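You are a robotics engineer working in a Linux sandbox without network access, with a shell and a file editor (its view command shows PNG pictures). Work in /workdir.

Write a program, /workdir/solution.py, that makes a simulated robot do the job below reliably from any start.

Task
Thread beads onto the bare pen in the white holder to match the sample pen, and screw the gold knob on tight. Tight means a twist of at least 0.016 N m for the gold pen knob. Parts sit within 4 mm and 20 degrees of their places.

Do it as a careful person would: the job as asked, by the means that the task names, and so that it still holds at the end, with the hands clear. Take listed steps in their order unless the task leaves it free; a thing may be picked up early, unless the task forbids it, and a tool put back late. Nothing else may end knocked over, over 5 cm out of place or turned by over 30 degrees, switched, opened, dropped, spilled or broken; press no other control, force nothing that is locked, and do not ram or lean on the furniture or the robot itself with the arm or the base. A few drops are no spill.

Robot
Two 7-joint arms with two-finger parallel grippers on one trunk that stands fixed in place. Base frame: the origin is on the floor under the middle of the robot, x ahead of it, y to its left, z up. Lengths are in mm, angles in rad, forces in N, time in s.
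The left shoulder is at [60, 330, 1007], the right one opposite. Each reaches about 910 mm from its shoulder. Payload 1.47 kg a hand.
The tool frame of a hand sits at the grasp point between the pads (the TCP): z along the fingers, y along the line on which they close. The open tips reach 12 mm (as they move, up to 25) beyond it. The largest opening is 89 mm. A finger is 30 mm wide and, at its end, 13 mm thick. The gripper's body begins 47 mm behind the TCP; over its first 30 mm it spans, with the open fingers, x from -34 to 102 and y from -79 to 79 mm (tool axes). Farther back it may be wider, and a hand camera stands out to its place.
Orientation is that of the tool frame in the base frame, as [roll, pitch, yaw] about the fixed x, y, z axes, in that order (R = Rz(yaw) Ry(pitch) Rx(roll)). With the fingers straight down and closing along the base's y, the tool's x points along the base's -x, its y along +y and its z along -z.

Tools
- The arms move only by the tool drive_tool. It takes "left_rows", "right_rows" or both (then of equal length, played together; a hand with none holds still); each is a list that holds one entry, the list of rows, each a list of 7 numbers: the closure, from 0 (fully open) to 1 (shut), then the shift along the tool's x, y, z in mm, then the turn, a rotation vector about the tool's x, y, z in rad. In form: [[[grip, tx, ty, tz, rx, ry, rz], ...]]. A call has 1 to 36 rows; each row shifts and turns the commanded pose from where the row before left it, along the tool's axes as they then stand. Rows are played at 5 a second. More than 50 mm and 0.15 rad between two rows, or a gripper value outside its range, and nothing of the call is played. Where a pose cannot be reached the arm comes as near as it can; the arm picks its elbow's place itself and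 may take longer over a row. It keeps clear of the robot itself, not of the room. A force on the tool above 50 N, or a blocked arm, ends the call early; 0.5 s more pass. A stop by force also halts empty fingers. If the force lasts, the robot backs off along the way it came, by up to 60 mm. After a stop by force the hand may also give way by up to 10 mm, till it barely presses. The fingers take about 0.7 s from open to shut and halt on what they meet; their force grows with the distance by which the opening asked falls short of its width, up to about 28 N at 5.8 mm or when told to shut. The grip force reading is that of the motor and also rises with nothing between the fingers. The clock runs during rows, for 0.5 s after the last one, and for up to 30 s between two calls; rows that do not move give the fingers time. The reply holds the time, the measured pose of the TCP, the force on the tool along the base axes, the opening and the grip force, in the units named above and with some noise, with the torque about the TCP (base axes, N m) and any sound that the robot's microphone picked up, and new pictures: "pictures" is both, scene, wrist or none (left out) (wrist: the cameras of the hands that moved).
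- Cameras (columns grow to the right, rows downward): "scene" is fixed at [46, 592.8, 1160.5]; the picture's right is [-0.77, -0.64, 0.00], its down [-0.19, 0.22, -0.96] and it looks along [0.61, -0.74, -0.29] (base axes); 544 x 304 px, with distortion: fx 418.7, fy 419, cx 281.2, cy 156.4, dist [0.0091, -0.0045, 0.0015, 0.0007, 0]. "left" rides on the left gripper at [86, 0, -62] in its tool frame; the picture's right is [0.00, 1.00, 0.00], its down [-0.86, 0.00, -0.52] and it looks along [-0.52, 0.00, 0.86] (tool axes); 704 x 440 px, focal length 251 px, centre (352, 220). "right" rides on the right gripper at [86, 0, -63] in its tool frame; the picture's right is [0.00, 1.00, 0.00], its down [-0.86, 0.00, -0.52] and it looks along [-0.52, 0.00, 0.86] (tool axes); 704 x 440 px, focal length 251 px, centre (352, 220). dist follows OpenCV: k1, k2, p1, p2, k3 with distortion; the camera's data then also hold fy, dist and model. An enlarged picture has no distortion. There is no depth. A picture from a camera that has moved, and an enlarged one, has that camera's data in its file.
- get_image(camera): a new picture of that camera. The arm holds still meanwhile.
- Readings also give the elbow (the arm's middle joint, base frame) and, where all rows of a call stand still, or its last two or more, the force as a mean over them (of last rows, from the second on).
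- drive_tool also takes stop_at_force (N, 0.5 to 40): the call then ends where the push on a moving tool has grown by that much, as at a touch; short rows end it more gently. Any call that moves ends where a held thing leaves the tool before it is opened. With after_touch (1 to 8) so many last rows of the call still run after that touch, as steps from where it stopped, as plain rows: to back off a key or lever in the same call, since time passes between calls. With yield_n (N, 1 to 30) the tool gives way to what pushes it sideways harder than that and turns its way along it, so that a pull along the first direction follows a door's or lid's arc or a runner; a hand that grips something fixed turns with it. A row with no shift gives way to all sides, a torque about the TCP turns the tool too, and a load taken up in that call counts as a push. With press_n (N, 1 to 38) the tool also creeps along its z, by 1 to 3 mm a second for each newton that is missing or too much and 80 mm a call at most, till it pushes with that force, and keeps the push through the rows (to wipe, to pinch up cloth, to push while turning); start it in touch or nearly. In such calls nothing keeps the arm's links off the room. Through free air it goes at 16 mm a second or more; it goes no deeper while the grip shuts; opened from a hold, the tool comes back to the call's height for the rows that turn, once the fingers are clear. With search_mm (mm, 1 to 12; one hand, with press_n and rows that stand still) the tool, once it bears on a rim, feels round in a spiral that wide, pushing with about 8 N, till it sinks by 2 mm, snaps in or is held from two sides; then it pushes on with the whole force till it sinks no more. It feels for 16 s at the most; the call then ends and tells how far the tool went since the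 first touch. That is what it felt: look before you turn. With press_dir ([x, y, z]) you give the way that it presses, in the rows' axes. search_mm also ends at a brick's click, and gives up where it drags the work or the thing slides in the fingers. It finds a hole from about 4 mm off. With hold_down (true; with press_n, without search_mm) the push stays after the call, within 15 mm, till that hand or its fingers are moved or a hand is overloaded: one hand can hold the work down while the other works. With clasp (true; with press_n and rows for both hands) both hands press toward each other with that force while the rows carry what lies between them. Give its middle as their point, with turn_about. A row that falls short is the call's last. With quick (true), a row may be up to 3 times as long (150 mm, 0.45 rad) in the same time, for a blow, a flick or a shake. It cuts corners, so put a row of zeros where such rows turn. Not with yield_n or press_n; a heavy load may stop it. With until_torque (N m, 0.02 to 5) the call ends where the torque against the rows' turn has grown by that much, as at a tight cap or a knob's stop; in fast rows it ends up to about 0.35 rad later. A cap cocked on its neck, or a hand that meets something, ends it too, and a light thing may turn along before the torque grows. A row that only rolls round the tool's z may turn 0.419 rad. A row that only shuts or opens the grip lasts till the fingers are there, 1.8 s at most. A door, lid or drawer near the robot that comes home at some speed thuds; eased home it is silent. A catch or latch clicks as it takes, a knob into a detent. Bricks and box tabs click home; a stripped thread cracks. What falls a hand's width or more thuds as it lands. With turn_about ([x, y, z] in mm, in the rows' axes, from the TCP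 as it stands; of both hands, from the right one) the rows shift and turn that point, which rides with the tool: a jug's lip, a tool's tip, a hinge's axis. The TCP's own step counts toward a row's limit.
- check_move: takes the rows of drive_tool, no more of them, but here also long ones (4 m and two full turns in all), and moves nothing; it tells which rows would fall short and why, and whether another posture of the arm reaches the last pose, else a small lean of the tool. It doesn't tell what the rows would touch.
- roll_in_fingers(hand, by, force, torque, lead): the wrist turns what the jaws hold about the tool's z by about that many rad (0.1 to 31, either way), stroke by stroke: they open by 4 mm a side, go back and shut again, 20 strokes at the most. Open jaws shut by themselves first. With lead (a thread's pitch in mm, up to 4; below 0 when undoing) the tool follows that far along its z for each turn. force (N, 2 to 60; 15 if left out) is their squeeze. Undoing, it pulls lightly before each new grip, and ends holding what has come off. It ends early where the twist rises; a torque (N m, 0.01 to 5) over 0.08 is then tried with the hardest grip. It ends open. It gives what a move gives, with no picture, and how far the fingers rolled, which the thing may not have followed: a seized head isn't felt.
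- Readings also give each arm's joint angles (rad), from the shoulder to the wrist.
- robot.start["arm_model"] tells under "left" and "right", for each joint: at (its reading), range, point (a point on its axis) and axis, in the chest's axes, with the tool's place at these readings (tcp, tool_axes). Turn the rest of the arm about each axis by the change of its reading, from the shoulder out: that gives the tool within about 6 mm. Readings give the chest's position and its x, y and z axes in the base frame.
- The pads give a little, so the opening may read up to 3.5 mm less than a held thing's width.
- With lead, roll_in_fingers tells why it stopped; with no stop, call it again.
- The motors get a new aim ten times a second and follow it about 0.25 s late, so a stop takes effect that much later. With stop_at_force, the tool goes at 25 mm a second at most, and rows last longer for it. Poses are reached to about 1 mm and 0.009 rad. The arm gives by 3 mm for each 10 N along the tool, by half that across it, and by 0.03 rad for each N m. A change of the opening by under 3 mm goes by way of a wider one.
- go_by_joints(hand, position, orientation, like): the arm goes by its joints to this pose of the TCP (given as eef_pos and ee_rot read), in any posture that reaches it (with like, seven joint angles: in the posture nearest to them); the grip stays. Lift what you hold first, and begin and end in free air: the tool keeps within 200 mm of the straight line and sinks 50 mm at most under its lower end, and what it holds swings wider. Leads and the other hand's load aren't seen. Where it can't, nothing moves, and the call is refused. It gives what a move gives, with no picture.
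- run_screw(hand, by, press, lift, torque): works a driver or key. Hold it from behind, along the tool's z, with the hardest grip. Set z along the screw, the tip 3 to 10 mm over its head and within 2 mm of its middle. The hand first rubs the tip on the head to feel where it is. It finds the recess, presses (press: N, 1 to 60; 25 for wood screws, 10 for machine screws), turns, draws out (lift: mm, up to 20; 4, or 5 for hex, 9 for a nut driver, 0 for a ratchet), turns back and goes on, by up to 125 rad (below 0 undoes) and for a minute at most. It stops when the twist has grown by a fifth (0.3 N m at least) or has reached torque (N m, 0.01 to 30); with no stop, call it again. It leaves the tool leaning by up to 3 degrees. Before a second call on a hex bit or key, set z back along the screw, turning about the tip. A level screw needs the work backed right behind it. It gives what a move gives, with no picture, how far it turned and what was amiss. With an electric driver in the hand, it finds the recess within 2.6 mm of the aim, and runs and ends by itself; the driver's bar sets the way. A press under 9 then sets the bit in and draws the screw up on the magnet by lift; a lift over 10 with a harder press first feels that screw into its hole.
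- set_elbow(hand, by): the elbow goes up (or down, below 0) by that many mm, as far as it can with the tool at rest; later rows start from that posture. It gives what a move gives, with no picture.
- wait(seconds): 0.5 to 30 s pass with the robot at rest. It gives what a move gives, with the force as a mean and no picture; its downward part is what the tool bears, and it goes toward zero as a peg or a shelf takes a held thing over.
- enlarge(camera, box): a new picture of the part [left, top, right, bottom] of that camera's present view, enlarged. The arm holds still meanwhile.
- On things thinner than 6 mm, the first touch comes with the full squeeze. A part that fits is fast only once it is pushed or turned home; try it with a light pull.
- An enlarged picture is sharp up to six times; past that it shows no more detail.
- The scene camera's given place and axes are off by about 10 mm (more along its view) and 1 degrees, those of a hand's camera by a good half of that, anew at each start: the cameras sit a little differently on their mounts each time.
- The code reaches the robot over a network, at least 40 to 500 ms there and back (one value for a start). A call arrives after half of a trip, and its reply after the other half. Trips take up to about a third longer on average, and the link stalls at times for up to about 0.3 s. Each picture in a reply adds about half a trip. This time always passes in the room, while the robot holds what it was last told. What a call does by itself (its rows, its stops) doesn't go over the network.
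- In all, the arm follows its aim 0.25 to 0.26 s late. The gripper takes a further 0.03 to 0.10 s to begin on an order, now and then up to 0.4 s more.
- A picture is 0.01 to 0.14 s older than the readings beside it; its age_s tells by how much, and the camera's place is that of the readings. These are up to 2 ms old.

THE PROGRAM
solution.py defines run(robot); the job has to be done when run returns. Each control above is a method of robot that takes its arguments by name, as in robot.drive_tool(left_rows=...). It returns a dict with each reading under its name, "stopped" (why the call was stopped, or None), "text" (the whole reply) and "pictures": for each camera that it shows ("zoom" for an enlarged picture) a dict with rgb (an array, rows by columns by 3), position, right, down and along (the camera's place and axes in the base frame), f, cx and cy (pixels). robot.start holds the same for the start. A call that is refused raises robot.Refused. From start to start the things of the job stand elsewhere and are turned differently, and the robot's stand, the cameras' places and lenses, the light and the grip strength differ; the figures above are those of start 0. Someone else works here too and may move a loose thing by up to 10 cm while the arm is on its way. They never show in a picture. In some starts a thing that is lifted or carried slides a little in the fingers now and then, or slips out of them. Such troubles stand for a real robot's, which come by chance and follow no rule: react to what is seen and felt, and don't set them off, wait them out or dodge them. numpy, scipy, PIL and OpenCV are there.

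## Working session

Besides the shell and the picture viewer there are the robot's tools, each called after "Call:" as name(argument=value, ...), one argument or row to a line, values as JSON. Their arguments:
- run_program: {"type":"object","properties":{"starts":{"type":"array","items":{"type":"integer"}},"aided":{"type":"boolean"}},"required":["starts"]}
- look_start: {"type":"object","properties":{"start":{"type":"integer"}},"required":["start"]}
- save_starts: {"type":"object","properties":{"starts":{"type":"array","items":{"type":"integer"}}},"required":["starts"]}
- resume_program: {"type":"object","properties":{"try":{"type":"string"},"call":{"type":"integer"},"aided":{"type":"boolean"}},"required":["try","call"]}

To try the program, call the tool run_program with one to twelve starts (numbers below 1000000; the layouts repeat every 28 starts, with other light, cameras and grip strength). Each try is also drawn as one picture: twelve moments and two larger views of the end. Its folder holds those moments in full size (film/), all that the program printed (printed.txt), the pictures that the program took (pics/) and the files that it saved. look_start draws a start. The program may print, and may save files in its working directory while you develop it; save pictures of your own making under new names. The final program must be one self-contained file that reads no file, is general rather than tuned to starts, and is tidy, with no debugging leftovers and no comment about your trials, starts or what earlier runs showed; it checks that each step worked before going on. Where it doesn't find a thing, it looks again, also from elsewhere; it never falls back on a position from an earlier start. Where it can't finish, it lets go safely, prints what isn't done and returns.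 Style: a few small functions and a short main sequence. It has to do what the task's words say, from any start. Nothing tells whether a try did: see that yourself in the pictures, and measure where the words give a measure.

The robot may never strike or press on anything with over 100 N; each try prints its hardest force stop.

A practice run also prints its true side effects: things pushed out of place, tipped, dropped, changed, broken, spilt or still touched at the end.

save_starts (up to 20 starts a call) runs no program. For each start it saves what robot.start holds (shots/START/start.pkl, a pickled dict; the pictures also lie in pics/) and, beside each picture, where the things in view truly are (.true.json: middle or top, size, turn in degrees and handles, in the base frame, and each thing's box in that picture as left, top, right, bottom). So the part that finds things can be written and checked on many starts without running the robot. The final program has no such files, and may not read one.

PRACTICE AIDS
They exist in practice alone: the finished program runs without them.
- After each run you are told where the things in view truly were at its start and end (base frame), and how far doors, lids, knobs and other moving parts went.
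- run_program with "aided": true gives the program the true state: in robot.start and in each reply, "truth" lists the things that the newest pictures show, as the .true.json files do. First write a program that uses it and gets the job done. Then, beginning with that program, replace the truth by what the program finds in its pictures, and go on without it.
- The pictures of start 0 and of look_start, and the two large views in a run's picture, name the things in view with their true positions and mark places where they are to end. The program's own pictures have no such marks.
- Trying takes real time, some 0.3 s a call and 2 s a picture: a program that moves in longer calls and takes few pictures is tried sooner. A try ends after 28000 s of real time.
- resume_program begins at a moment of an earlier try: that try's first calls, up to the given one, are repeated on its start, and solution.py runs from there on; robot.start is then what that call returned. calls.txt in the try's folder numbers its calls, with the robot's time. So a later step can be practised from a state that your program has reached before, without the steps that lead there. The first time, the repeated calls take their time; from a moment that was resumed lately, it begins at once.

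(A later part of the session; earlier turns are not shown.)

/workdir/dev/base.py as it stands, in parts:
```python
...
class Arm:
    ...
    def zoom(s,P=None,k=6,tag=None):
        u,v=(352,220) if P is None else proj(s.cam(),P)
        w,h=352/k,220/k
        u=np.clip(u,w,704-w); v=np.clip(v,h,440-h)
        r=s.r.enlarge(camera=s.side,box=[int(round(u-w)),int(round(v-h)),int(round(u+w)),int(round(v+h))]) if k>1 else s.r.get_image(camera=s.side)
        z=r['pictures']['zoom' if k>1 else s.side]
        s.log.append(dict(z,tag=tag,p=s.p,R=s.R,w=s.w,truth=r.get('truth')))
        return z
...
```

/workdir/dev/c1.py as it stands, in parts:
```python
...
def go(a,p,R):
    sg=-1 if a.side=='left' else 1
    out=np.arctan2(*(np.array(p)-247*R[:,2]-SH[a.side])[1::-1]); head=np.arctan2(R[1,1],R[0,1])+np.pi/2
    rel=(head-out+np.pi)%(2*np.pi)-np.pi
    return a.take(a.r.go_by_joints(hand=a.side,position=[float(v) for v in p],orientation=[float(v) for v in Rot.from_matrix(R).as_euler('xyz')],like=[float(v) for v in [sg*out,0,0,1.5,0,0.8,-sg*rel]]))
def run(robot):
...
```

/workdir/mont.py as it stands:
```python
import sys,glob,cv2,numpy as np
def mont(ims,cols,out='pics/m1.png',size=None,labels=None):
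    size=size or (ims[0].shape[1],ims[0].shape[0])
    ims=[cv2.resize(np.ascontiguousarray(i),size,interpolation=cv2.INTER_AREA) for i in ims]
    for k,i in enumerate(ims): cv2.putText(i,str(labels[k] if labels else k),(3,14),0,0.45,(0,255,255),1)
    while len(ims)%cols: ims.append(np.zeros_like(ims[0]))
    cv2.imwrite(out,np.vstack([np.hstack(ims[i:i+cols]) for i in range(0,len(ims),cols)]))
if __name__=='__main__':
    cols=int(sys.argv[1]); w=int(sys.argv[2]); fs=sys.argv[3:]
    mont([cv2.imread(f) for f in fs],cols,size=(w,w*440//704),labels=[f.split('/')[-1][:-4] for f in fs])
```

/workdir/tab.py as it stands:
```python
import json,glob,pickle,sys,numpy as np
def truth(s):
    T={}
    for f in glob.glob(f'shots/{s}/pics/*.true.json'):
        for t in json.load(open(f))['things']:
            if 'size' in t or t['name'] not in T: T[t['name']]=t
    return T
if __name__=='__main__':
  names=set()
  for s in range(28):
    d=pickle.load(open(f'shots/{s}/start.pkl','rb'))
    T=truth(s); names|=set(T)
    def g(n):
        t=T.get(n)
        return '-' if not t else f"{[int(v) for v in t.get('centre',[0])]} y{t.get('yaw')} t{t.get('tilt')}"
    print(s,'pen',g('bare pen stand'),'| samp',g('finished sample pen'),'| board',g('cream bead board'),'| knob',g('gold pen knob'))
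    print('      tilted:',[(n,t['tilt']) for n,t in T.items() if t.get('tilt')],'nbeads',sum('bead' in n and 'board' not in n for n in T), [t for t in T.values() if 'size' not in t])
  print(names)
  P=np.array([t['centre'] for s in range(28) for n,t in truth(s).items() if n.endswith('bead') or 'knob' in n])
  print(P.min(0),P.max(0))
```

Call:
run_program(
  starts=[0,2,6,10,15,24],
  aided=true,
)

```text
start 0: the program ran to its end; ended at 102 s after 66 calls; force stops 0; side effects: none; picture: runs/018_start0/film.png
truly, at the start (base frame, mm): bare pen stand middle [665.0, -40.0, 844.0], turned -88.0 degrees; blue hexagon bead middle [613.0, 132.0, 763.0], turned -123.0 degrees; white round bead middle [587.0, 37.0, 764.0], turned -81.0 degrees; purple flower bead middle [683.0, 251.0, 754.0], turned 32.0 degrees; green cube bead middle [694.0, 208.0, 756.0], turned -122.0 degrees; red barrel bead middle [746.0, -13.0, 764.0], turned -62.0 degrees; yellow star bead middle [571.0, -199.0, 761.0], turned 104.0 degrees; pink round bead middle [623.0, 209.0, 757.0], turned 136.0 degrees; gold pen knob middle [552.0, -136.0, 758.0], turned -92.0 degrees; black round bead middle [602.0, 81.0, 765.0], turned -65.0 degrees; orange cube bead middle [664.0, 33.0, 764.0], turned 27.0 degrees
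truly, at the end (base frame, mm): bare pen stand middle [665.0, -40.0, 844.0], turned -88.0 degrees; blue hexagon bead middle [613.0, 132.0, 763.0], turned -123.0 degrees; white round bead middle [587.0, 37.0, 764.0], turned -81.0 degrees; purple flower bead middle [683.0, 251.0, 754.0], turned 32.0 degrees; green cube bead middle [694.0, 208.0, 756.0], turned -122.0 degrees; red barrel bead middle [746.0, -13.0, 764.0], turned -62.0 degrees; yellow star bead middle [571.0, -199.0, 761.0], turned 104.0 degrees; pink round bead middle [623.0, 209.0, 757.0], turned 136.0 degrees; gold pen knob middle [552.0, -136.0, 758.0], turned -92.0 degrees
truly, parts that move: top left drawer slides from 0 (shut) to 360 (open) mm: 0 at the start, 0 to 0 on the way, 0 at the end
no view red barrel bead right

start 2: the program ran to its end; ended at 136 s after 66 calls; force stops 0; side effects: none; picture: runs/018_start2/film.png
truly, at the start (base frame, mm): bare pen stand middle [645.0, -89.0, 844.0], turned -90.0 degrees; blue hexagon bead middle [687.0, 78.0, 763.0], turned 92.0 degrees; white round bead middle [558.0, -90.0, 764.0], turned -67.0 degrees; purple flower bead middle [629.0, 153.0, 754.0], turned -9.0 degrees; green cube bead middle [685.0, 195.0, 756.0], turned -92.0 degrees; red barrel bead middle [710.0, -62.0, 764.0], turned -111.0 degrees; yellow star bead middle [749.0, -11.0, 761.0], turned -56.0 degrees; pink round bead middle [573.0, 168.0, 757.0], turned 67.0 degrees; gold pen knob middle [600.0, -209.0, 766.0], turned 60.0 degrees; black round bead middle [586.0, 34.0, 765.0], turned -67.0 degrees; orange cube bead middle [647.0, -17.0, 764.0], turned 25.0 degrees
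truly, at the end (base frame, mm): bare pen stand middle [645.0, -89.0, 844.0], turned -90.0 degrees; blue hexagon bead middle [687.0, 78.0, 763.0], turned 92.0 degrees; white round bead middle [558.0, -90.0, 764.0], turned -67.0 degrees; purple flower bead middle [629.0, 153.0, 754.0], turned -9.0 degrees; green cube bead middle [685.0, 195.0, 756.0], turned -92.0 degrees; red barrel bead middle [710.0, -62.0, 764.0], turned -111.0 degrees; yellow star bead middle [749.0, -11.0, 761.0], turned -56.0 degrees; pink round bead middle [573.0, 168.0, 757.0], turned 67.0 degrees; gold pen knob middle [600.0, -209.0, 766.0], turned 60.0 degrees
truly, parts that move: top left drawer slides from 0 (shut) to 360 (open) mm: 0 at the start, 0 to 0 on the way, 0 at the end
no view yellow star bead right

start 6: the program ran to its end; ended at 102 s after 66 calls; force stops 0; side effects: none; picture: runs/018_start6/film.png
truly, at the start (base frame, mm): bare pen stand middle [676.0, 7.0, 844.0], turned -84.0 degrees; blue hexagon bead middle [604.0, -39.0, 763.0], turned 30.0 degrees; white round bead middle [578.0, -136.0, 764.0], turned -52.0 degrees; purple flower bead middle [649.0, 261.0, 754.0], turned 133.0 degrees; green cube bead middle [618.0, 200.0, 764.0], turned 27.0 degrees; red barrel bead middle [603.0, 145.0, 764.0], turned 129.0 degrees; yellow star bead middle [598.0, 24.0, 762.0], turned 163.0 degrees; pink round bead middle [531.0, 218.0, 758.0], turned 108.0 degrees; gold pen knob middle [563.0, 46.0, 766.0], turned -3.0 degrees; finished sample pen middle [678.0, -96.0, 849.0], turned -90.0 degrees; cream bead board middle [627.0, 34.0, 754.0], turned -90.0 degrees; black round bead middle [568.0, 137.0, 765.0], turned -67.0 degrees;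 orange cube bead middle [629.0, 87.0, 764.0], turned 25.0 degrees
truly, at the end (base frame, mm): bare pen stand middle [676.0, 7.0, 844.0], turned -84.0 degrees; blue hexagon bead middle [604.0, -39.0, 763.0], turned 30.0 degrees; white round bead middle [578.0, -136.0, 764.0], turned -52.0 degrees; purple flower bead middle [649.0, 261.0, 754.0], turned 133.0 degrees; green cube bead middle [618.0, 200.0, 764.0], turned 27.0 degrees; red barrel bead middle [603.0, 145.0, 764.0], turned 129.0 degrees; yellow star bead middle [598.0, 24.0, 762.0], turned 163.0 degrees; pink round bead middle [531.0, 218.0, 758.0], turned 108.0 degrees; gold pen knob middle [563.0, 46.0, 766.0], turned -3.0 degrees
truly, parts that move: top left drawer slides from 0 (shut) to 360 (open) mm: 0 at the start, 0 to 0 on the way, 0 at the end

start 10: the program ran to its end; ended at 100 s after 66 calls; force stops 0; side effects: none; picture: runs/018_start10/film.png
truly, at the start (base frame, mm): bare pen stand middle [731.0, 20.0, 841.0], turned -89.0 degrees; blue hexagon bead middle [697.0, 182.0, 763.0], turned 67.0 degrees; white round bead middle [511.0, -122.0, 764.0], turned 66.0 degrees; purple flower bead middle [567.0, 314.0, 754.0], turned 41.0 degrees; green cube bead middle [662.0, 259.0, 756.0], turned -40.0 degrees; red barrel bead middle [557.0, 1.0, 764.0], turned -22.0 degrees; yellow star bead middle [491.0, 26.0, 754.0], turned 175.0 degrees; pink round bead middle [613.0, 256.0, 757.0], turned 107.0 degrees; gold pen knob middle [596.0, -98.0, 766.0], turned -32.0 degrees; black round bead middle [551.0, 138.0, 765.0], turned -67.0 degrees; orange cube bead middle [612.0, 88.0, 764.0], turned 25.0 degrees; cream bead board middle [610.0, 35.0,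 754.0], turned -90.0 degrees; finished sample pen middle [662.0, -95.0, 849.0], turned -90.0 degrees
truly, at the end (base frame, mm): bare pen stand middle [731.0, 20.0, 841.0], turned -89.0 degrees; blue hexagon bead middle [697.0, 182.0, 763.0], turned 67.0 degrees; white round bead middle [511.0, -122.0, 764.0], turned 66.0 degrees; purple flower bead middle [567.0, 314.0, 754.0], turned 41.0 degrees; green cube bead middle [662.0, 259.0, 756.0], turned -40.0 degrees; red barrel bead middle [557.0, 1.0, 764.0], turned -22.0 degrees; yellow star bead middle [491.0, 26.0, 754.0], turned 175.0 degrees; pink round bead middle [613.0, 256.0, 757.0], turned 107.0 degrees; gold pen knob middle [596.0, -98.0, 766.0], turned -32.0 degrees
truly, parts that move: top left drawer slides from 0 (shut) to 360 (open) mm: 0 at the start, 0 to 0 on the way, 0 at the end

start 15: the program ran to its end; ended at 104 s after 66 calls; force stops 0; side effects: none; picture: runs/018_start15/film.png
truly, at the start (base frame, mm): bare pen stand middle [609.0, -311.0, 836.0], turned 53.0 degrees; blue hexagon bead middle [642.0, -89.0, 763.0], turned -105.0 degrees; white round bead middle [508.0, -184.0, 757.0], turned 25.0 degrees; purple flower bead middle [658.0, 134.0, 754.0], turned 82.0 degrees; green cube bead middle [611.0, 99.0, 764.0], turned 128.0 degrees; red barrel bead middle [634.0, 41.0, 764.0], turned 98.0 degrees; yellow star bead middle [603.0, -138.0, 762.0], turned 97.0 degrees; pink round bead middle [522.0, 76.0, 765.0], turned -138.0 degrees; gold pen knob middle [489.0, 7.0, 759.0], turned 101.0 degrees; black round bead middle [557.0, 36.0, 765.0], turned -67.0 degrees; orange cube bead middle [617.0, -15.0, 764.0], turned 25.0 degrees; cream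 bead board middle [615.0, -67.0, 754.0], turned -90.0 degrees; finished sample pen middle [667.0, -197.0, 849.0], turned -90.0 degrees; swatch card middle [800.0, 173.0, 751.0], turned -86.0 degrees
truly, at the end (base frame, mm): bare pen stand middle [609.0, -311.0, 836.0], turned 53.0 degrees; blue hexagon bead middle [642.0, -89.0, 763.0], turned -105.0 degrees; white round bead middle [508.0, -184.0, 757.0], turned 25.0 degrees; purple flower bead middle [658.0, 134.0, 754.0], turned 82.0 degrees; green cube bead middle [611.0, 99.0, 764.0], turned 128.0 degrees; red barrel bead middle [634.0, 41.0, 764.0], turned 98.0 degrees; yellow star bead middle [603.0, -138.0, 762.0], turned 97.0 degrees; pink round bead middle [522.0, 76.0, 765.0], turned -138.0 degrees; gold pen knob middle [489.0, 7.0, 759.0], turned 101.0 degrees
truly, parts that move: top left drawer slides from 0 (shut) to 360 (open) mm: 0 at the start, 0 to 0 on the way, 0 at the end

start 24: the program ran to its end; ended at 105 s after 66 calls; force stops 0; side effects: none; picture: runs/018_start24/film.png
truly, at the start (base frame, mm): bare pen stand middle [701.0, -89.0, 844.0], turned 168.0 degrees; blue hexagon bead middle [534.0, -131.0, 763.0], turned 75.0 degrees; white round bead middle [493.0, -123.0, 756.0], turned -176.0 degrees; purple flower bead middle [610.0, 237.0, 754.0], turned -115.0 degrees; green cube bead middle [607.0, 168.0, 756.0], turned 176.0 degrees; red barrel bead middle [685.0, 65.0, 764.0], turned -2.0 degrees; yellow star bead middle [655.0, -276.0, 754.0], turned 173.0 degrees; pink round bead middle [483.0, 101.0, 757.0], turned 102.0 degrees; gold pen knob middle [557.0, -279.0, 758.0], turned 30.0 degrees; black round bead middle [551.0,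 38.0, 765.0], turned -67.0 degrees; finished sample pen middle [662.0, -195.0, 849.0], turned -90.0 degrees; orange cube bead middle [612.0, -12.0, 764.0], turned 25.0 degrees; cream bead board middle [610.0, -65.0, 754.0], turned -90.0 degrees
truly, at the end (base frame, mm): bare pen stand middle [701.0, -89.0, 844.0], turned 168.0 degrees; blue hexagon bead middle [534.0, -131.0, 763.0], turned 75.0 degrees; white round bead middle [493.0, -123.0, 756.0], turned -176.0 degrees; purple flower bead middle [610.0, 237.0, 754.0], turned -115.0 degrees; green cube bead middle [607.0, 168.0, 756.0], turned 176.0 degrees; red barrel bead middle [685.0, 65.0, 764.0], turned -2.0 degrees; yellow star bead middle [655.0, -276.0, 754.0], turned 173.0 degrees; pink round bead middle [483.0, 101.0, 757.0], turned 102.0 degrees; gold pen knob middle [557.0, -279.0, 758.0], turned 30.0 degrees
truly, parts that move: top left drawer slides from 0 (shut) to 360 (open) mm: 0 at the start, 0 to 0 on the way, 0 at the end
```

```bash
cd /workdir; ls runs | tail -7; df -h . | tail -1
```

```text
017_start1
018_start0
018_start10
018_start15
018_start2
018_start24
018_start6
/dev/vda        252G  1.8G   80G   3% /
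```

```bash
cd /workdir && cat > dl.py <<'EOF'
import pickle,glob,cv2,numpy as np
from mont import mont
from tab import truth
def load(s):
    f=sorted(glob.glob(f'runs/0[12]?_start{s}/log.pkl')); f=[x for x in f if int(x[5:8])>=18][0]
    log,T=pickle.load(open(f,'rb'))
    for v in log: v['rgb']=cv2.imdecode(v['rgb'],1)
    return log,{**truth(s),**T}
def bgr(v): return v['rgb'][...,::-1]
EOF
python3 - <<'EOF'
from dl import *
ims=[];lab=[]
for s in (0,6,15,24):
    log,T=load(s)
    L=[v for v in log if v['tag'].endswith('bead') or 'knob' in v['tag']]
    L.sort(key=lambda v:v['tag'])
    for v in L:
        ims.append(cv2.cvtColor(v['rgb'][110:330,242:462],cv2.COLOR_RGB2BGR)); lab.append(f"{s} {v['tag'][:6]}")
mont(ims,8,size=(190,190),labels=lab)
log,T=load(10)
L=[v for v in log if 'pen' in v['tag'] and 'knob' not in v['tag']]+[v for v in load(15)[0] if 'pen' in v['tag'] and 'knob' not in v['tag']]
mont([bgr(v)[:,180:524] for v in L],4,out='pics/m2.png')
EOF
```

```text
(no output)
```

View /workdir/pics/m1.png

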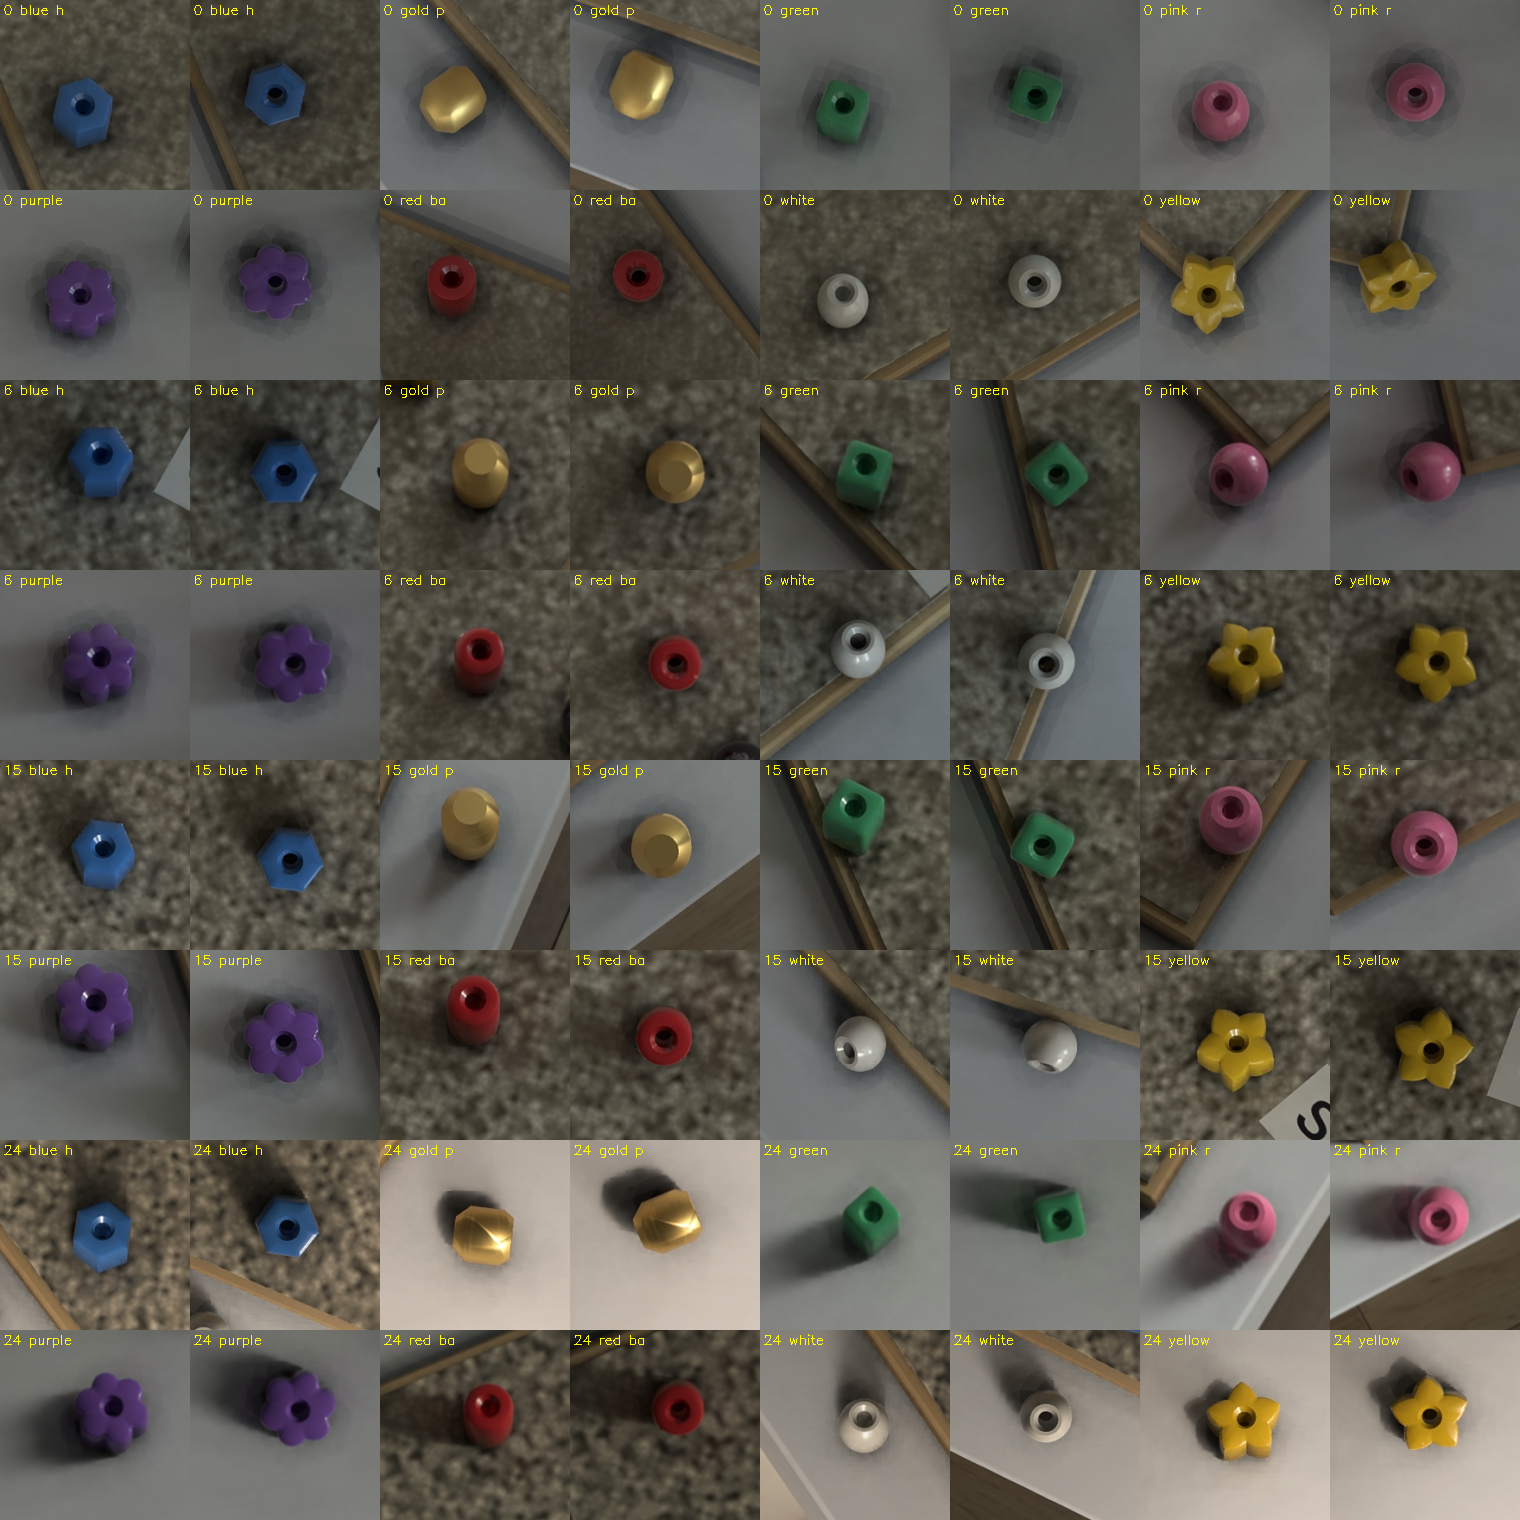

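View /workdir/pics/m2.png

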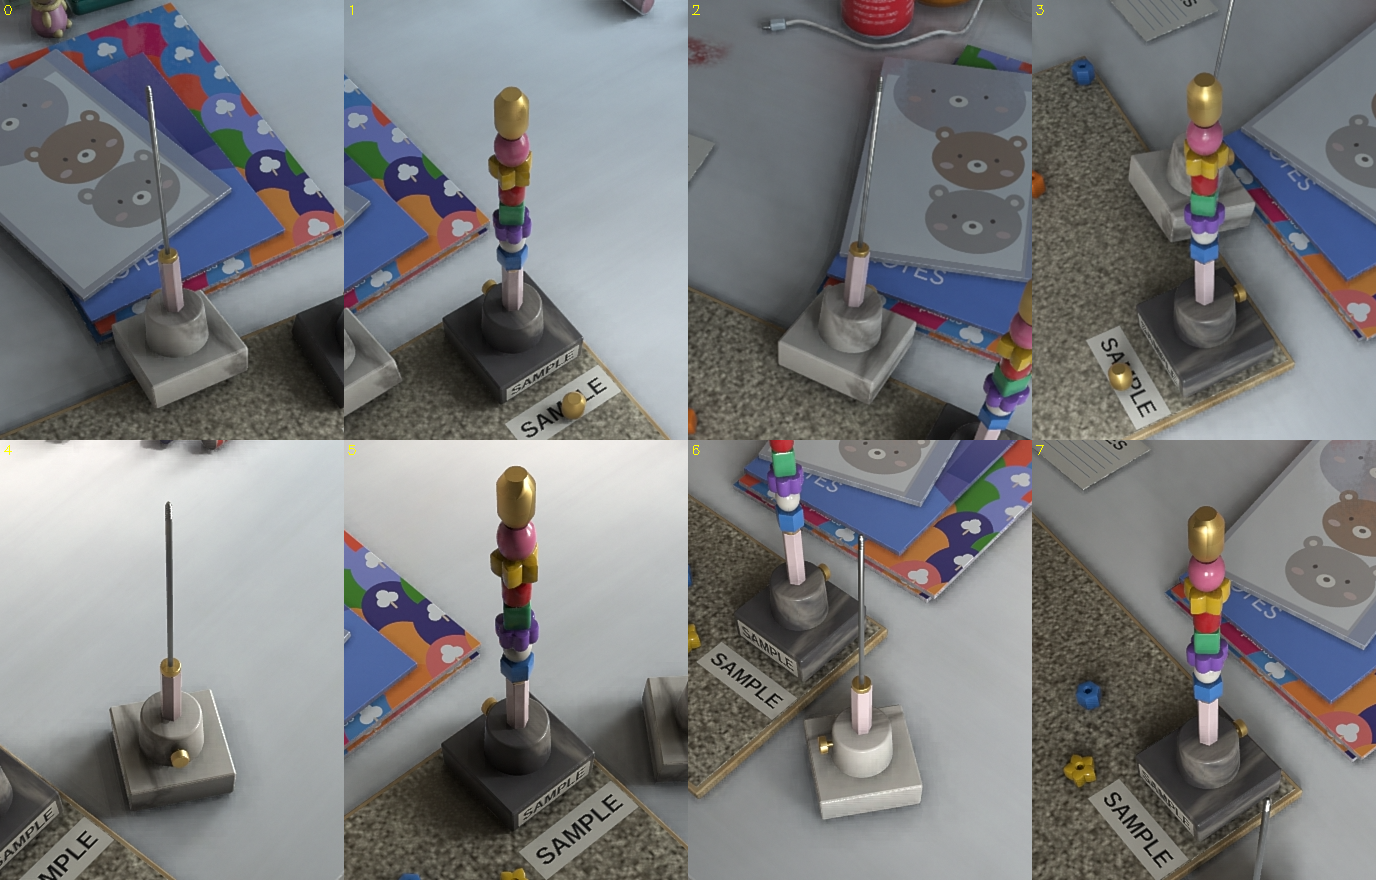

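```bash
cd /workdir && mkdir -p src && cat > src/a_geo.py <<'EOF'
"""Thread beads onto the bare pen in the order of the sample pen and screw the gold knob on."""
from dataclasses import dataclass, field
from itertools import combinations

import cv2
import numpy as np
from scipy.spatial.transform import Rotation

TABLE, BOARD = 750.0, 758.0             # heights of the table and of the bead board on it
AREA = np.array([[380, -450], [920, 450]])  # the part of the table that is searched
UP = np.array([0.0, 0.0, 1.0])
rng = np.random.default_rng(0)


class GiveUp(Exception):
    """The job cannot be carried on."""


# ---------------------------------------------------------------- geometry

def length(v):
    return np.linalg.norm(v, axis=-1)


def unit(v):
    return v / (length(v)[..., None] + 1e-12)


def rot(vector):
    return Rotation.from_rotvec(vector).as_matrix()


def rotvec(matrix):
    return Rotation.from_matrix(matrix).as_rotvec()


def grid(*axes):
    """All combinations of the values on the axes, one in each row."""
    return np.stack(np.meshgrid(*axes, indexing="ij"), -1).reshape(-1, len(axes)).astype(float)


def lean(heading, tilt):
    """Hand pointing down, its camera toward the heading and its fingers leaning that way (degrees)."""
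    return rot(np.radians(heading) * UP) @ rot([0, -np.radians(tilt), 0]) @ np.diag([1.0, -1, -1])


@dataclass
class Pose:
    p: np.ndarray
    R: np.ndarray = field(default_factory=lambda: np.eye(3))

    @property
    def axis(self):
        return self.R[:, 2]

    def __matmul__(self, other):
        return Pose(self.p + self.R @ other.p, self.R @ other.R)

    def inverse(self):
        return Pose(-self.R.T @ self.p, self.R.T)

    def shifted(self, by):
        return Pose(self.p + by, self.R)

EOF
cat > src/b_shapes.py <<'EOF'

# ---------------------------------------------------------------- the things of the job

class Shape:
    """A mesh swept round z. The profile runs from the bottom to the top as (radius, z, follows the outline)."""

    def __init__(self, profile, outline=(1.0,) * 36, step=2.0):
        profile, outline = np.array(profile, float), np.array(outline)
        nodes = np.vstack([np.linspace(a, b, int(abs(b[1] - a[1]) / step) + 1, endpoint=False)
                           for a, b in zip(profile, profile[1:])] + [profile[-1]])
        ring = np.exp(2j * np.pi * np.arange(len(outline)) / len(outline))
        flat = nodes[:, :1] * (1 + nodes[:, 2:] * (outline - 1)) * ring
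        corner = np.dstack([flat.real, flat.imag, nodes[:, 1:2] + 0 * outline])
        beside = np.roll(corner, -1, 1)
        normal = unit(np.cross(beside[:-1] - corner[1:], beside[1:] - corner[:-1]))
        pairs = [(corner[1:-1], corner[:-1]), (beside[1:-1], corner[1:]),
                 (normal[:-1], normal), (normal[1:], np.roll(normal, 1, 1))]
        start, end, n1, n2 = (np.vstack([part.reshape(-1, 3) for part in pair]) for pair in pairs)
        bend = (n1 * n2).sum(1)
        convex = (bend < 0.9999) & ((np.cross(n1, n2) * (end - start)).sum(1) > 0)
        self.ends = np.stack([start, end], 1)[convex]
        self.sides = n1[convex], n2[convex]
        self.crease = bend[convex] < 0.8
        self.points = corner.reshape(-1, 3)
        self.height = np.ptp(profile[:, 1])
        self.radius = abs(flat).max()


def bead(rim, outline=(1.0,) * 36):
    """A bead with a countersunk hole; rim lists (radius, z) of its upper half from the waist to the top."""
    top = rim[-1][1]
    upper = [(r, z, 1) for r, z in rim] + [(3.3, top, 0), (2.1, top - 1.2, 0), (2.1, top - 1.4, 0)]
    return Shape([(r, -z, s) for r, z, s in upper[::-1] if z] + upper, outline)


def ball(radius, top):
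    return bead([(np.sqrt(radius ** 2 - z ** 2), z) for z in np.linspace(0, top - 0.4, 5)] + [(4.2, top)])


def polygon(sides, rounding=1.2):
    angle = (np.arange(48) * 2 * np.pi / 48 + np.pi / sides) % (2 * np.pi / sides) - np.pi / sides
    return np.minimum(1 / np.cos(angle), rounding)


SHAPES = {
    "blue hexagon": bead([(8, 5.0), (7.5, 5.5)], polygon(6)),
    "white round": ball(7, 6),
    "purple flower": bead([(11, 3.7), (10.2, 4.5)], [1, .98, .92, .82, .74, .82, .92, .98] * 6),
    "green cube": bead([(6.5, 5.7), (5.7, 6.5)], polygon(4, 1.33)),
    "red barrel": bead([(7, 0), (6.9, 3), (6.5, 5.8), (5.8, 6.5)]),
    "yellow star": bead([(11.5, 4.0), (10.9, 4.5)], [1, .92, .82, .72, .61, .72, .82, .92] * 5),
    "pink round": ball(8, 7),
    "gold knob": Shape([(2, -7, 0), (2, -7.5, 0), (3, -8.5, 0), (6, -8.5, 0), (8, -5.5, 0), (8, 3.5, 0), (4.5, 8.5, 0), (0.1, 8.5, 0)]),
}

EOF
cat > src/c_view.py <<'EOF'

# ---------------------------------------------------------------- pictures

class View:
    """A picture with its camera's place, corrected by the mount's shift, turn and zoom."""

    def __init__(self, picture, mount=np.zeros(7), cast=np.zeros(3)):
        axes = np.array([picture["right"], picture["down"], picture["along"]]).T
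        self.eye = np.array(picture["position"]) + axes @ mount[:3]
        self.axes = axes @ rot(mount[3:6] / 250)
        self.f = picture["f"] * (1 + mount[6] / 250)
        self.centre = np.array([picture["cx"], picture["cy"]])
        self.light = np.log(cv2.GaussianBlur(picture["rgb"].astype(np.float32), (0, 0), 0.7) + 6) - np.float32(cast)
        self.tint = self.light - self.light.mean(2, keepdims=True)
        self.edge_maps = {}

    def pixels(self, points):
        local = (points - self.eye) @ self.axes
        return self.centre + self.f * local[..., :2] / np.maximum(local[..., 2:], 1)

    def rays(self, pixels):
        return np.c_[(pixels - self.centre) / self.f, np.ones(len(pixels))] @ self.axes.T

    def edges(self, blur):
        """Strength and direction of the edges: a complex number at twice the edge's angle."""
        if blur not in self.edge_maps:
            layers = np.dstack([self.light.mean(2), 2 * self.tint])
            dx, dy = (cv2.Sobel(layers, -1, *order, scale=1 / 8) for order in ((1, 0), (0, 1)))
            xx, yy, xy = ((a * b).sum(2) for a, b in ((dx, dx), (dy, dy), (dx, dy)))
            strength = np.sqrt(xx + yy) + 1e-6
            field = np.dstack([yy - xx, -2 * xy]) / (strength * (strength + 0.06))[..., None]
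            self.edge_maps[blur] = cv2.GaussianBlur(field, (0, 0), blur)
        return self.edge_maps[blur]


def sample(image, pixels, outside=0.0):
    """The image's values at any array of pixel positions."""
    flat = pixels.reshape(-1, 2)
    table = np.resize(flat.astype(np.float32), (len(flat) // 512 + 1, 512, 2))
    values = cv2.remap(image, table, None, cv2.INTER_LINEAR, borderValue=(outside,) * 4)
    return values.reshape(-1, *image.shape[2:])[:len(flat)].reshape(*pixels.shape[:-1], *image.shape[2:])


def table_points(step, height):
    x, y = (np.arange(low, high, step) for low, high in AREA.T)
    return grid(x, y, [height]).reshape(len(x), len(y), 3)


def matched_pixels(views):
    """For each pair of views, the pixels at which both show the same speck of the table."""
    sift, found = cv2.SIFT_create(1500, contrastThreshold=0.015), []
    plane = table_points(0.7, BOARD)
    for view in views:
        grey = sample(np.exp(view.light.mean(2)) - 6, view.pixels(plane))
        keys, marks = sift.detectAndCompute(np.uint8(np.clip(grey, 0, 255)), None)
        found.append((plane[0, 0] + 0.7 * np.array([[k.pt[1], k.pt[0], 0] for k in keys]), marks))
    matches = []
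    for (i, (p, a)), (j, (q, b)) in combinations(enumerate(found), 2):
        good = [(p[m.queryIdx], q[m.trainIdx]) for m, n in cv2.BFMatcher().knnMatch(a, b, k=2)
                if m.distance < 0.7 * n.distance and length(p[m.queryIdx] - q[m.trainIdx]) < 45]
        if good:
            good = rng.permutation(good)[:150]
            matches.append((i, j, views[i].pixels(good[:, 0]), views[j].pixels(good[:, 1])))
    return matches


def calibrate(pictures):
    """The camera's mount for which the lines of sight of matched specks meet, and the specks' places."""
    matches = matched_pixels([View(picture) for picture in pictures])
    bare = [dict(picture, rgb=picture["rgb"][:4, :4]) for picture in pictures]

    def misses(mount):
        views = [View(picture, mount) for picture in bare]
        eye, base, a, b = (np.vstack(column) for column in zip(*[
            (views[i].eye + 0 * u[:, :1], views[j].eye - views[i].eye + 0 * u[:, :1],
             unit(views[i].rays(u)), unit(views[j].rays(v))) for i, j, u, v in matches]))
        across = np.cross(a, b)
        specks = eye + a * ((np.cross(base, b) * across).sum(1) / length(across) ** 2)[:, None]
        spread = np.hypot(length(np.cross(base, a)), length(np.cross(base, b)))
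        return np.r_[350 * (across * base).sum(1) / spread, WZ * (specks[:, 2] - BOARD)], specks

    mount = np.zeros(7)
    for scale in (5, 3, 2, 1, 0.5, 0.3, 0.2, 0.2):
        miss = misses(mount)[0]
        slope = np.array([misses(mount + 1e-3 * step)[0] - miss for step in np.eye(7)]).T / 1e-3
        weight = 1 / (1 + (miss / scale) ** 2)
        mount = mount - np.linalg.solve(slope.T @ (slope * weight[:, None]) + 1e-3 * np.eye(7), slope.T @ (weight * miss))
    return mount, misses(mount)[1]
WZ=0.15
EOF
cat > src/d_fit.py <<'EOF'

# ---------------------------------------------------------------- fitting shapes to pictures

def edge_score(shape, view, p, R, blur):
    """For many poses at once: the length (mm) of the shape's visible edges that the picture bears out."""
    sight = np.einsum("nij,ni->nj", R, view.eye - p)
    front, back = (sight @ side.T > (side * shape.ends[:, 0]).sum(1) for side in shape.sides)
    pose, edge = np.nonzero((front != back) | (front & shape.crease))
    pixels = view.pixels(p[pose, None] + shape.ends[edge] @ R[pose].transpose(0, 2, 1))
    run = (pixels[:, 1] - pixels[:, 0]) @ [1, 1j] + 1e-9
    seen = sample(view.edges(blur), pixels.mean(1)) @ [1, 1j]
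    gain = (seen * np.conj(run) / run).real * abs(run)
    return np.bincount(pose, gain, len(p)) * length(sight) / view.f


def climb(score, p, R, shift, turn, rounds=12, brood=24):
    """Improve each of the poses by a random search that narrows to a fifth of the given steps."""
    for scale in np.geomspace(1, 0.2, rounds):
        steps = scale * rng.normal(size=(len(p), brood, 6)) * (rng.random((len(p), brood, 6)) < 0.6)
        steps[:, 0] = 0
        new_p = (p[:, None] + steps[..., :3] * shift).reshape(-1, 3)
        new_R = rot((steps[..., 3:] * turn).reshape(-1, 3)) @ np.repeat(R, brood, 0)
        values = score(new_p, new_R).reshape(-1, brood)
        best = values.argmax(1) + brood * np.arange(len(p))
        p, R = new_p[best], new_R[best]
    return p, R, values.max(1)


def best(count, p, R, values):
    order = np.argsort(-values)[:count]
    return p[order], R[order]

EOF
cat > ev.py <<'EOF'
import os; os.environ['OMP_NUM_THREADS']='1'; os.environ['OPENBLAS_NUM_THREADS']='1'
import glob,time,sys
from dl import *
for f in sorted(glob.glob('src/*.py')): exec(compile(open(f).read(),f,'exec'))
np.set_printoptions(precision=2,suppress=True,linewidth=170); cv2.setNumThreads(1)
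def cal(s,log,fresh=False):
    f=f'cache/cal{s}.pkl'; os.makedirs('cache',exist_ok=True)
    if fresh or not os.path.exists(f):
        pickle.dump({side:calibrate([v for v in log if v['tag']=='survey' and v['side']==side]) for side in('left','right')},open(f,'wb'))
    return pickle.load(open(f,'rb'))
def draw(im,shape,view,pose,k=1,off=(0,0),col=(0,255,0)):
    sight=pose.R.T@(view.eye-pose.p)
    front,back=(sight@side.T>(side*shape.ends[:,0]).sum(1) for side in shape.sides)
    px=view.pixels(pose.p+shape.ends[(front!=back)|(front&shape.crease)]@pose.R.T)
    for q in ((px.mean(1)-off+.5)*k-.5): cv2.circle(im,tuple(np.int32(q*16).tolist()),10,col,-1,cv2.LINE_AA,4)
def crop(v,view,shape,pose,half=14,size=190):
    c=view.pixels(pose.p); h=half*view.f/((pose.p-view.eye)@view.axes[:,2]); k=size/(2*h); off=c-h
    im=cv2.warpAffine(np.ascontiguousarray(bgr(v)),np.array([[k,0,(-off[0]+.5)*k-.5],[0,k,(-off[1]+.5)*k-.5]]),(size,size),flags=cv2.INTER_CUBIC)
    im=np.uint8(255*(im/255)**.7); draw(im,shape,view,pose,k,off); return im
EOF
cat > t1.py <<'EOF'
from ev import *
ims=[];lab=[]
for s in (0,2,6,10,15,24):
    log,T=load(s); t=time.time(); C=cal(s,log,True); print(s,time.time()-t,[(C[k][0],len(C[k][1])) for k in C])
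    for n,sh in SHAPES.items():
        name=n+' bead' if n!='gold knob' else 'gold pen knob'
        L=[v for v in log if v['tag']==name]; V=[View(v,C[v['side']][0]) for v in L]
        if not L: continue
        c=np.array(T[name]['centre']); t=time.time()
        sc=lambda b:(lambda p,R:sum(edge_score(sh,v,p,R,b) for v in V)/len(V))
        p=c+rng.normal(size=(300,3))*1.5; R=rot(rng.uniform(0,6.3,(300,1))*UP)
        p,R=best(1,*climb(sc(3),*best(3,p,R,sc(3)(p,R)),1,[0,0,.2],6))
        R=np.r_[rot(rng.uniform(0,6.3,(30,1))*UP),Rotation.random(700,rng).as_matrix()]; p=p.repeat(730,0)
        p,R=best(3,*climb(sc(2),*best(8,p,R,sc(2)(p,R)),.7,.15,6))
        p,R,v=climb(sc(1),p,R,.4,.07); i=v.argmax(); P=Pose(p[i],R[i])
        print(f'  {n:14}',L[0]['side'][0],P.p-c,'tilt %.0f/%d yaw %.0f/%d'%(np.degrees(np.arccos(abs(P.axis[2]))),T[name]['tilt'],np.degrees(np.arctan2(P.R[1,0],P.R[0,0])),T[name]['yaw']),v,'%.1fs'%(time.time()-t))
        if s in(0,6,15,24): ims+=[crop(a,b,sh,P) for a,b in zip(L,V)]
mont(ims,8)
EOF
timeout 550 python3 t1.py
```

```text
0 12.887881994247437 [(array([ -0.78,   1.47, -10.65,   0.69,   3.15,   2.11,  -2.74]), 1500), (array([ 9.31,  2.24, -5.15, -0.71, -1.05, -0.61, -2.16]), 1500)]
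  blue hexagon   l [-1.02  3.26  3.89] tilt 88/0 yaw -67/-123 [2.62 2.62 2.63] 0.5s
  white round    l [-3.54  0.44  2.59] tilt 12/0 yaw -76/-81 [16.03 15.47 15.48] 0.9s
  purple flower  l [-1.81  1.8   0.65] tilt 73/0 yaw -61/32 [13.01 13.15 13.06] 0.7s
  green cube     l [-1.63  3.93  0.88] tilt 76/0 yaw -151/-122 [2.05 2.06 1.82] 0.6s
  red barrel     r [-6.46  4.86  0.49] tilt 70/0 yaw -45/-62 [3.03 2.6  2.61] 0.5s
  yellow star    r [-1.89  1.97  2.79] tilt 85/43 yaw -136/104 [13.28 12.76 12.63] 0.7s
  pink round     l [1.3  1.61 0.41] tilt 39/0 yaw -8/136 [3.84 3.98 4.03] 0.6s
  gold knob      r [-0.43 -3.8   0.56] tilt 82/90 yaw -163/-92 [0.68 0.68 0.68] 0.3s
2 8.978874206542969 [(array([-0.96, -3.25,  2.21,  0.13,  1.23, -0.82,  0.73]), 1500), (array([ 1.41,  0.04,  3.92, -0.29, -0.89,  0.84,  0.45]), 1500)]
  blue hexagon   l [ 2.55  3.8  -1.69] tilt 89/0 yaw -157/92 [2.34 2.25 2.19] 0.3s
  white round    r [-1.75 -0.51 -0.02] tilt 12/0 yaw 33/-67 [17.1  16.93 16.99] 0.5s
  purple flower  l [ 0.38 -4.46  3.02] tilt 76/0 yaw -81/-9 [13.1  12.77 13.23] 0.4s
  green cube     l [1.97 3.11 1.05] tilt 53/0 yaw 5/-92 [1.83 1.84 1.67] 0.3s
  red barrel     r [-2.89  3.46 -0.32] tilt 48/0 yaw -31/-111 [1.56 1.5  1.61] 0.3s
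  yellow star    r [-1.24  2.52  1.86] tilt 47/42 yaw -96/-56 [14.17 13.62 13.44] 0.4s
  pink round     l [2.66 2.59 5.42] tilt 42/0 yaw 149/67 [3.15 2.55 3.11] 0.4s
  gold knob      r [-3.14  6.42 -0.09] tilt 75/0 yaw -69/60 [1.11 0.99 0.97] 0.3s
6 11.18773865699768 [(array([-5.26,  3.23, -0.19,  1.52,  2.32,  0.9 , -0.74]), 1500), (array([ 3.88,  3.42,  9.89,  1.34, -2.32, -1.83, -0.65]), 1500)]
  blue hexagon   r [-2.37  4.37  2.23] tilt 79/0 yaw -61/30 [2.9  2.9  2.91] 0.3s
  white round    r [-1.22 -0.63  0.53] tilt 13/0 yaw 95/-52 [18.45 19.12 18.57] 0.5s
  purple flower  l [-1.37  4.14  1.87] tilt 67/0 yaw -86/133 [12.14 11.8  12.09] 0.4s
  green cube     l [ 2.1   3.08 -1.11] tilt 88/0 yaw -180/27 [2.35 2.41 2.35] 0.3s
  red barrel     l [3.27 3.29 6.88] tilt 65/0 yaw -140/129 [1.86 1.55 1.67] 0.3s
  yellow star    l [0.47 1.51 4.5 ] tilt 87/0 yaw 119/163 [13.11 12.01 10.92] 0.4s
  pink round     l [ 2.16  4.07 -0.22] tilt 42/55 yaw -42/108 [2.94 2.55 2.45] 0.3s
  gold knob      l [4.55 4.86 0.58] tilt 78/0 yaw -124/-3 [1.51 1.49 1.51] 0.3s
10 7.658872604370117 [(array([-0.94, -1.42, -1.85, -0.31,  1.84,  1.97, -4.27]), 1500), (array([ 1.23,  5.68, -3.25,  2.49,  0.42, -1.23, -1.19]), 1500)]
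  blue hexagon   l [-2.58 -3.88 -3.44] tilt 85/0 yaw -68/67 [2.65 2.5  2.47] 0.3s
  white round    r [-1.14 -0.22  0.16] tilt 8/0 yaw 8/66 [17.36 17.35 17.23] 0.5s
  purple flower  l [-3.09 -2.25  0.54] tilt 76/0 yaw -97/41 [12.83 12.88 12.83] 0.4s
  green cube     l [-2.59 -4.59  2.75] tilt 87/0 yaw 50/-40 [2.07 2.04 2.09] 0.3s
  red barrel     l [ 1.1   4.29 -0.6 ] tilt 69/0 yaw 68/-22 [1.64 1.64 1.72] 0.3s
  yellow star    l [1.71 1.54 0.85] tilt 89/0 yaw -130/175 [15.55 14.98 15.67] 0.4s
  pink round     l [-0.15  5.09  2.46] tilt 43/0 yaw 10/107 [3.13 2.98 3.03] 0.3s
  gold knob      r [1.82 0.05 4.21] tilt 88/0 yaw -109/-32 [1.53 1.57 1.43] 0.3s
15 8.358627796173096 [(array([ 1.73,  1.15, 19.38, -1.32, -0.7 ,  0.39, -1.99]), 1500), (array([ 1.96,  1.73,  1.41,  1.62, -1.89, -0.19,  0.41]), 1500)]
  blue hexagon   r [-3.68  6.38 -1.38] tilt 88/0 yaw -129/-105 [2.6  2.6  2.55] 0.4s
  white round    r [-0.28 -2.28  2.21] tilt 9/64 yaw 78/25 [13.68 13.51 13.66] 0.6s
  purple flower  l [-0.19  2.8  -0.3 ] tilt 68/0 yaw -142/82 [16.76 15.6  15.56] 0.4s
  green cube     l [ 5.39  3.47 -0.63] tilt 76/0 yaw 135/128 [1.99 1.97 1.96] 0.3s
  red barrel     l [1.14 4.29 2.81] tilt 81/0 yaw -111/98 [2.21 2.2  2.21] 0.4s
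  yellow star    r [ 1.1  -3.17  1.04] tilt 84/0 yaw 147/97 [14.81 14.94 14.49] 0.5s
  pink round     l [ 3.97  3.09 -0.36] tilt 88/0 yaw -16/-138 [2.32 2.32 2.24] 0.3s
  gold knob      l [7.83 1.04 2.29] tilt 76/0 yaw -144/101 [1.25 1.42 1.12] 0.3s
24 7.505979537963867 [(array([ 1.59,  0.05, -8.88, -3.39, -2.98, -1.37,  1.06]), 1500), (array([-0.53,  0.2 , -5.53, -1.65,  0.75, -4.08, -1.63]), 1500)]
  blue hexagon   r [ 1.27 -1.5   5.53] tilt 40/0 yaw -90/75 [0.55 0.32 0.26] 0.3s
  white round    r [-1.09 -0.67  0.68] tilt 9/0 yaw -57/-176 [19.57 19.75 19.64] 0.5s
  purple flower  l [ 1.23  0.7  -0.55] tilt 81/0 yaw -133/-115 [14.94 14.87 14.9 ] 0.4s
  green cube     l [-1.09 -2.76  0.02] tilt 42/0 yaw 150/176 [0.87 0.85 0.84] 0.4s
  red barrel     l [-3.42 -8.65 -0.18] tilt 78/0 yaw -97/-2 [3.2  3.21 3.2 ] 0.4s
  yellow star    r [-2.79  1.62  4.95] tilt 87/0 yaw 134/173 [15.88 15.32 15.47] 0.5s
  pink round     l [2.72 1.83 1.66] tilt 44/180 yaw -56/102 [4.   3.83 3.84] 0.3s
  gold knob      r [2.03 1.7  2.1 ] tilt 84/90 yaw 162/30 [1.15 0.88 1.48] 0.3s
```

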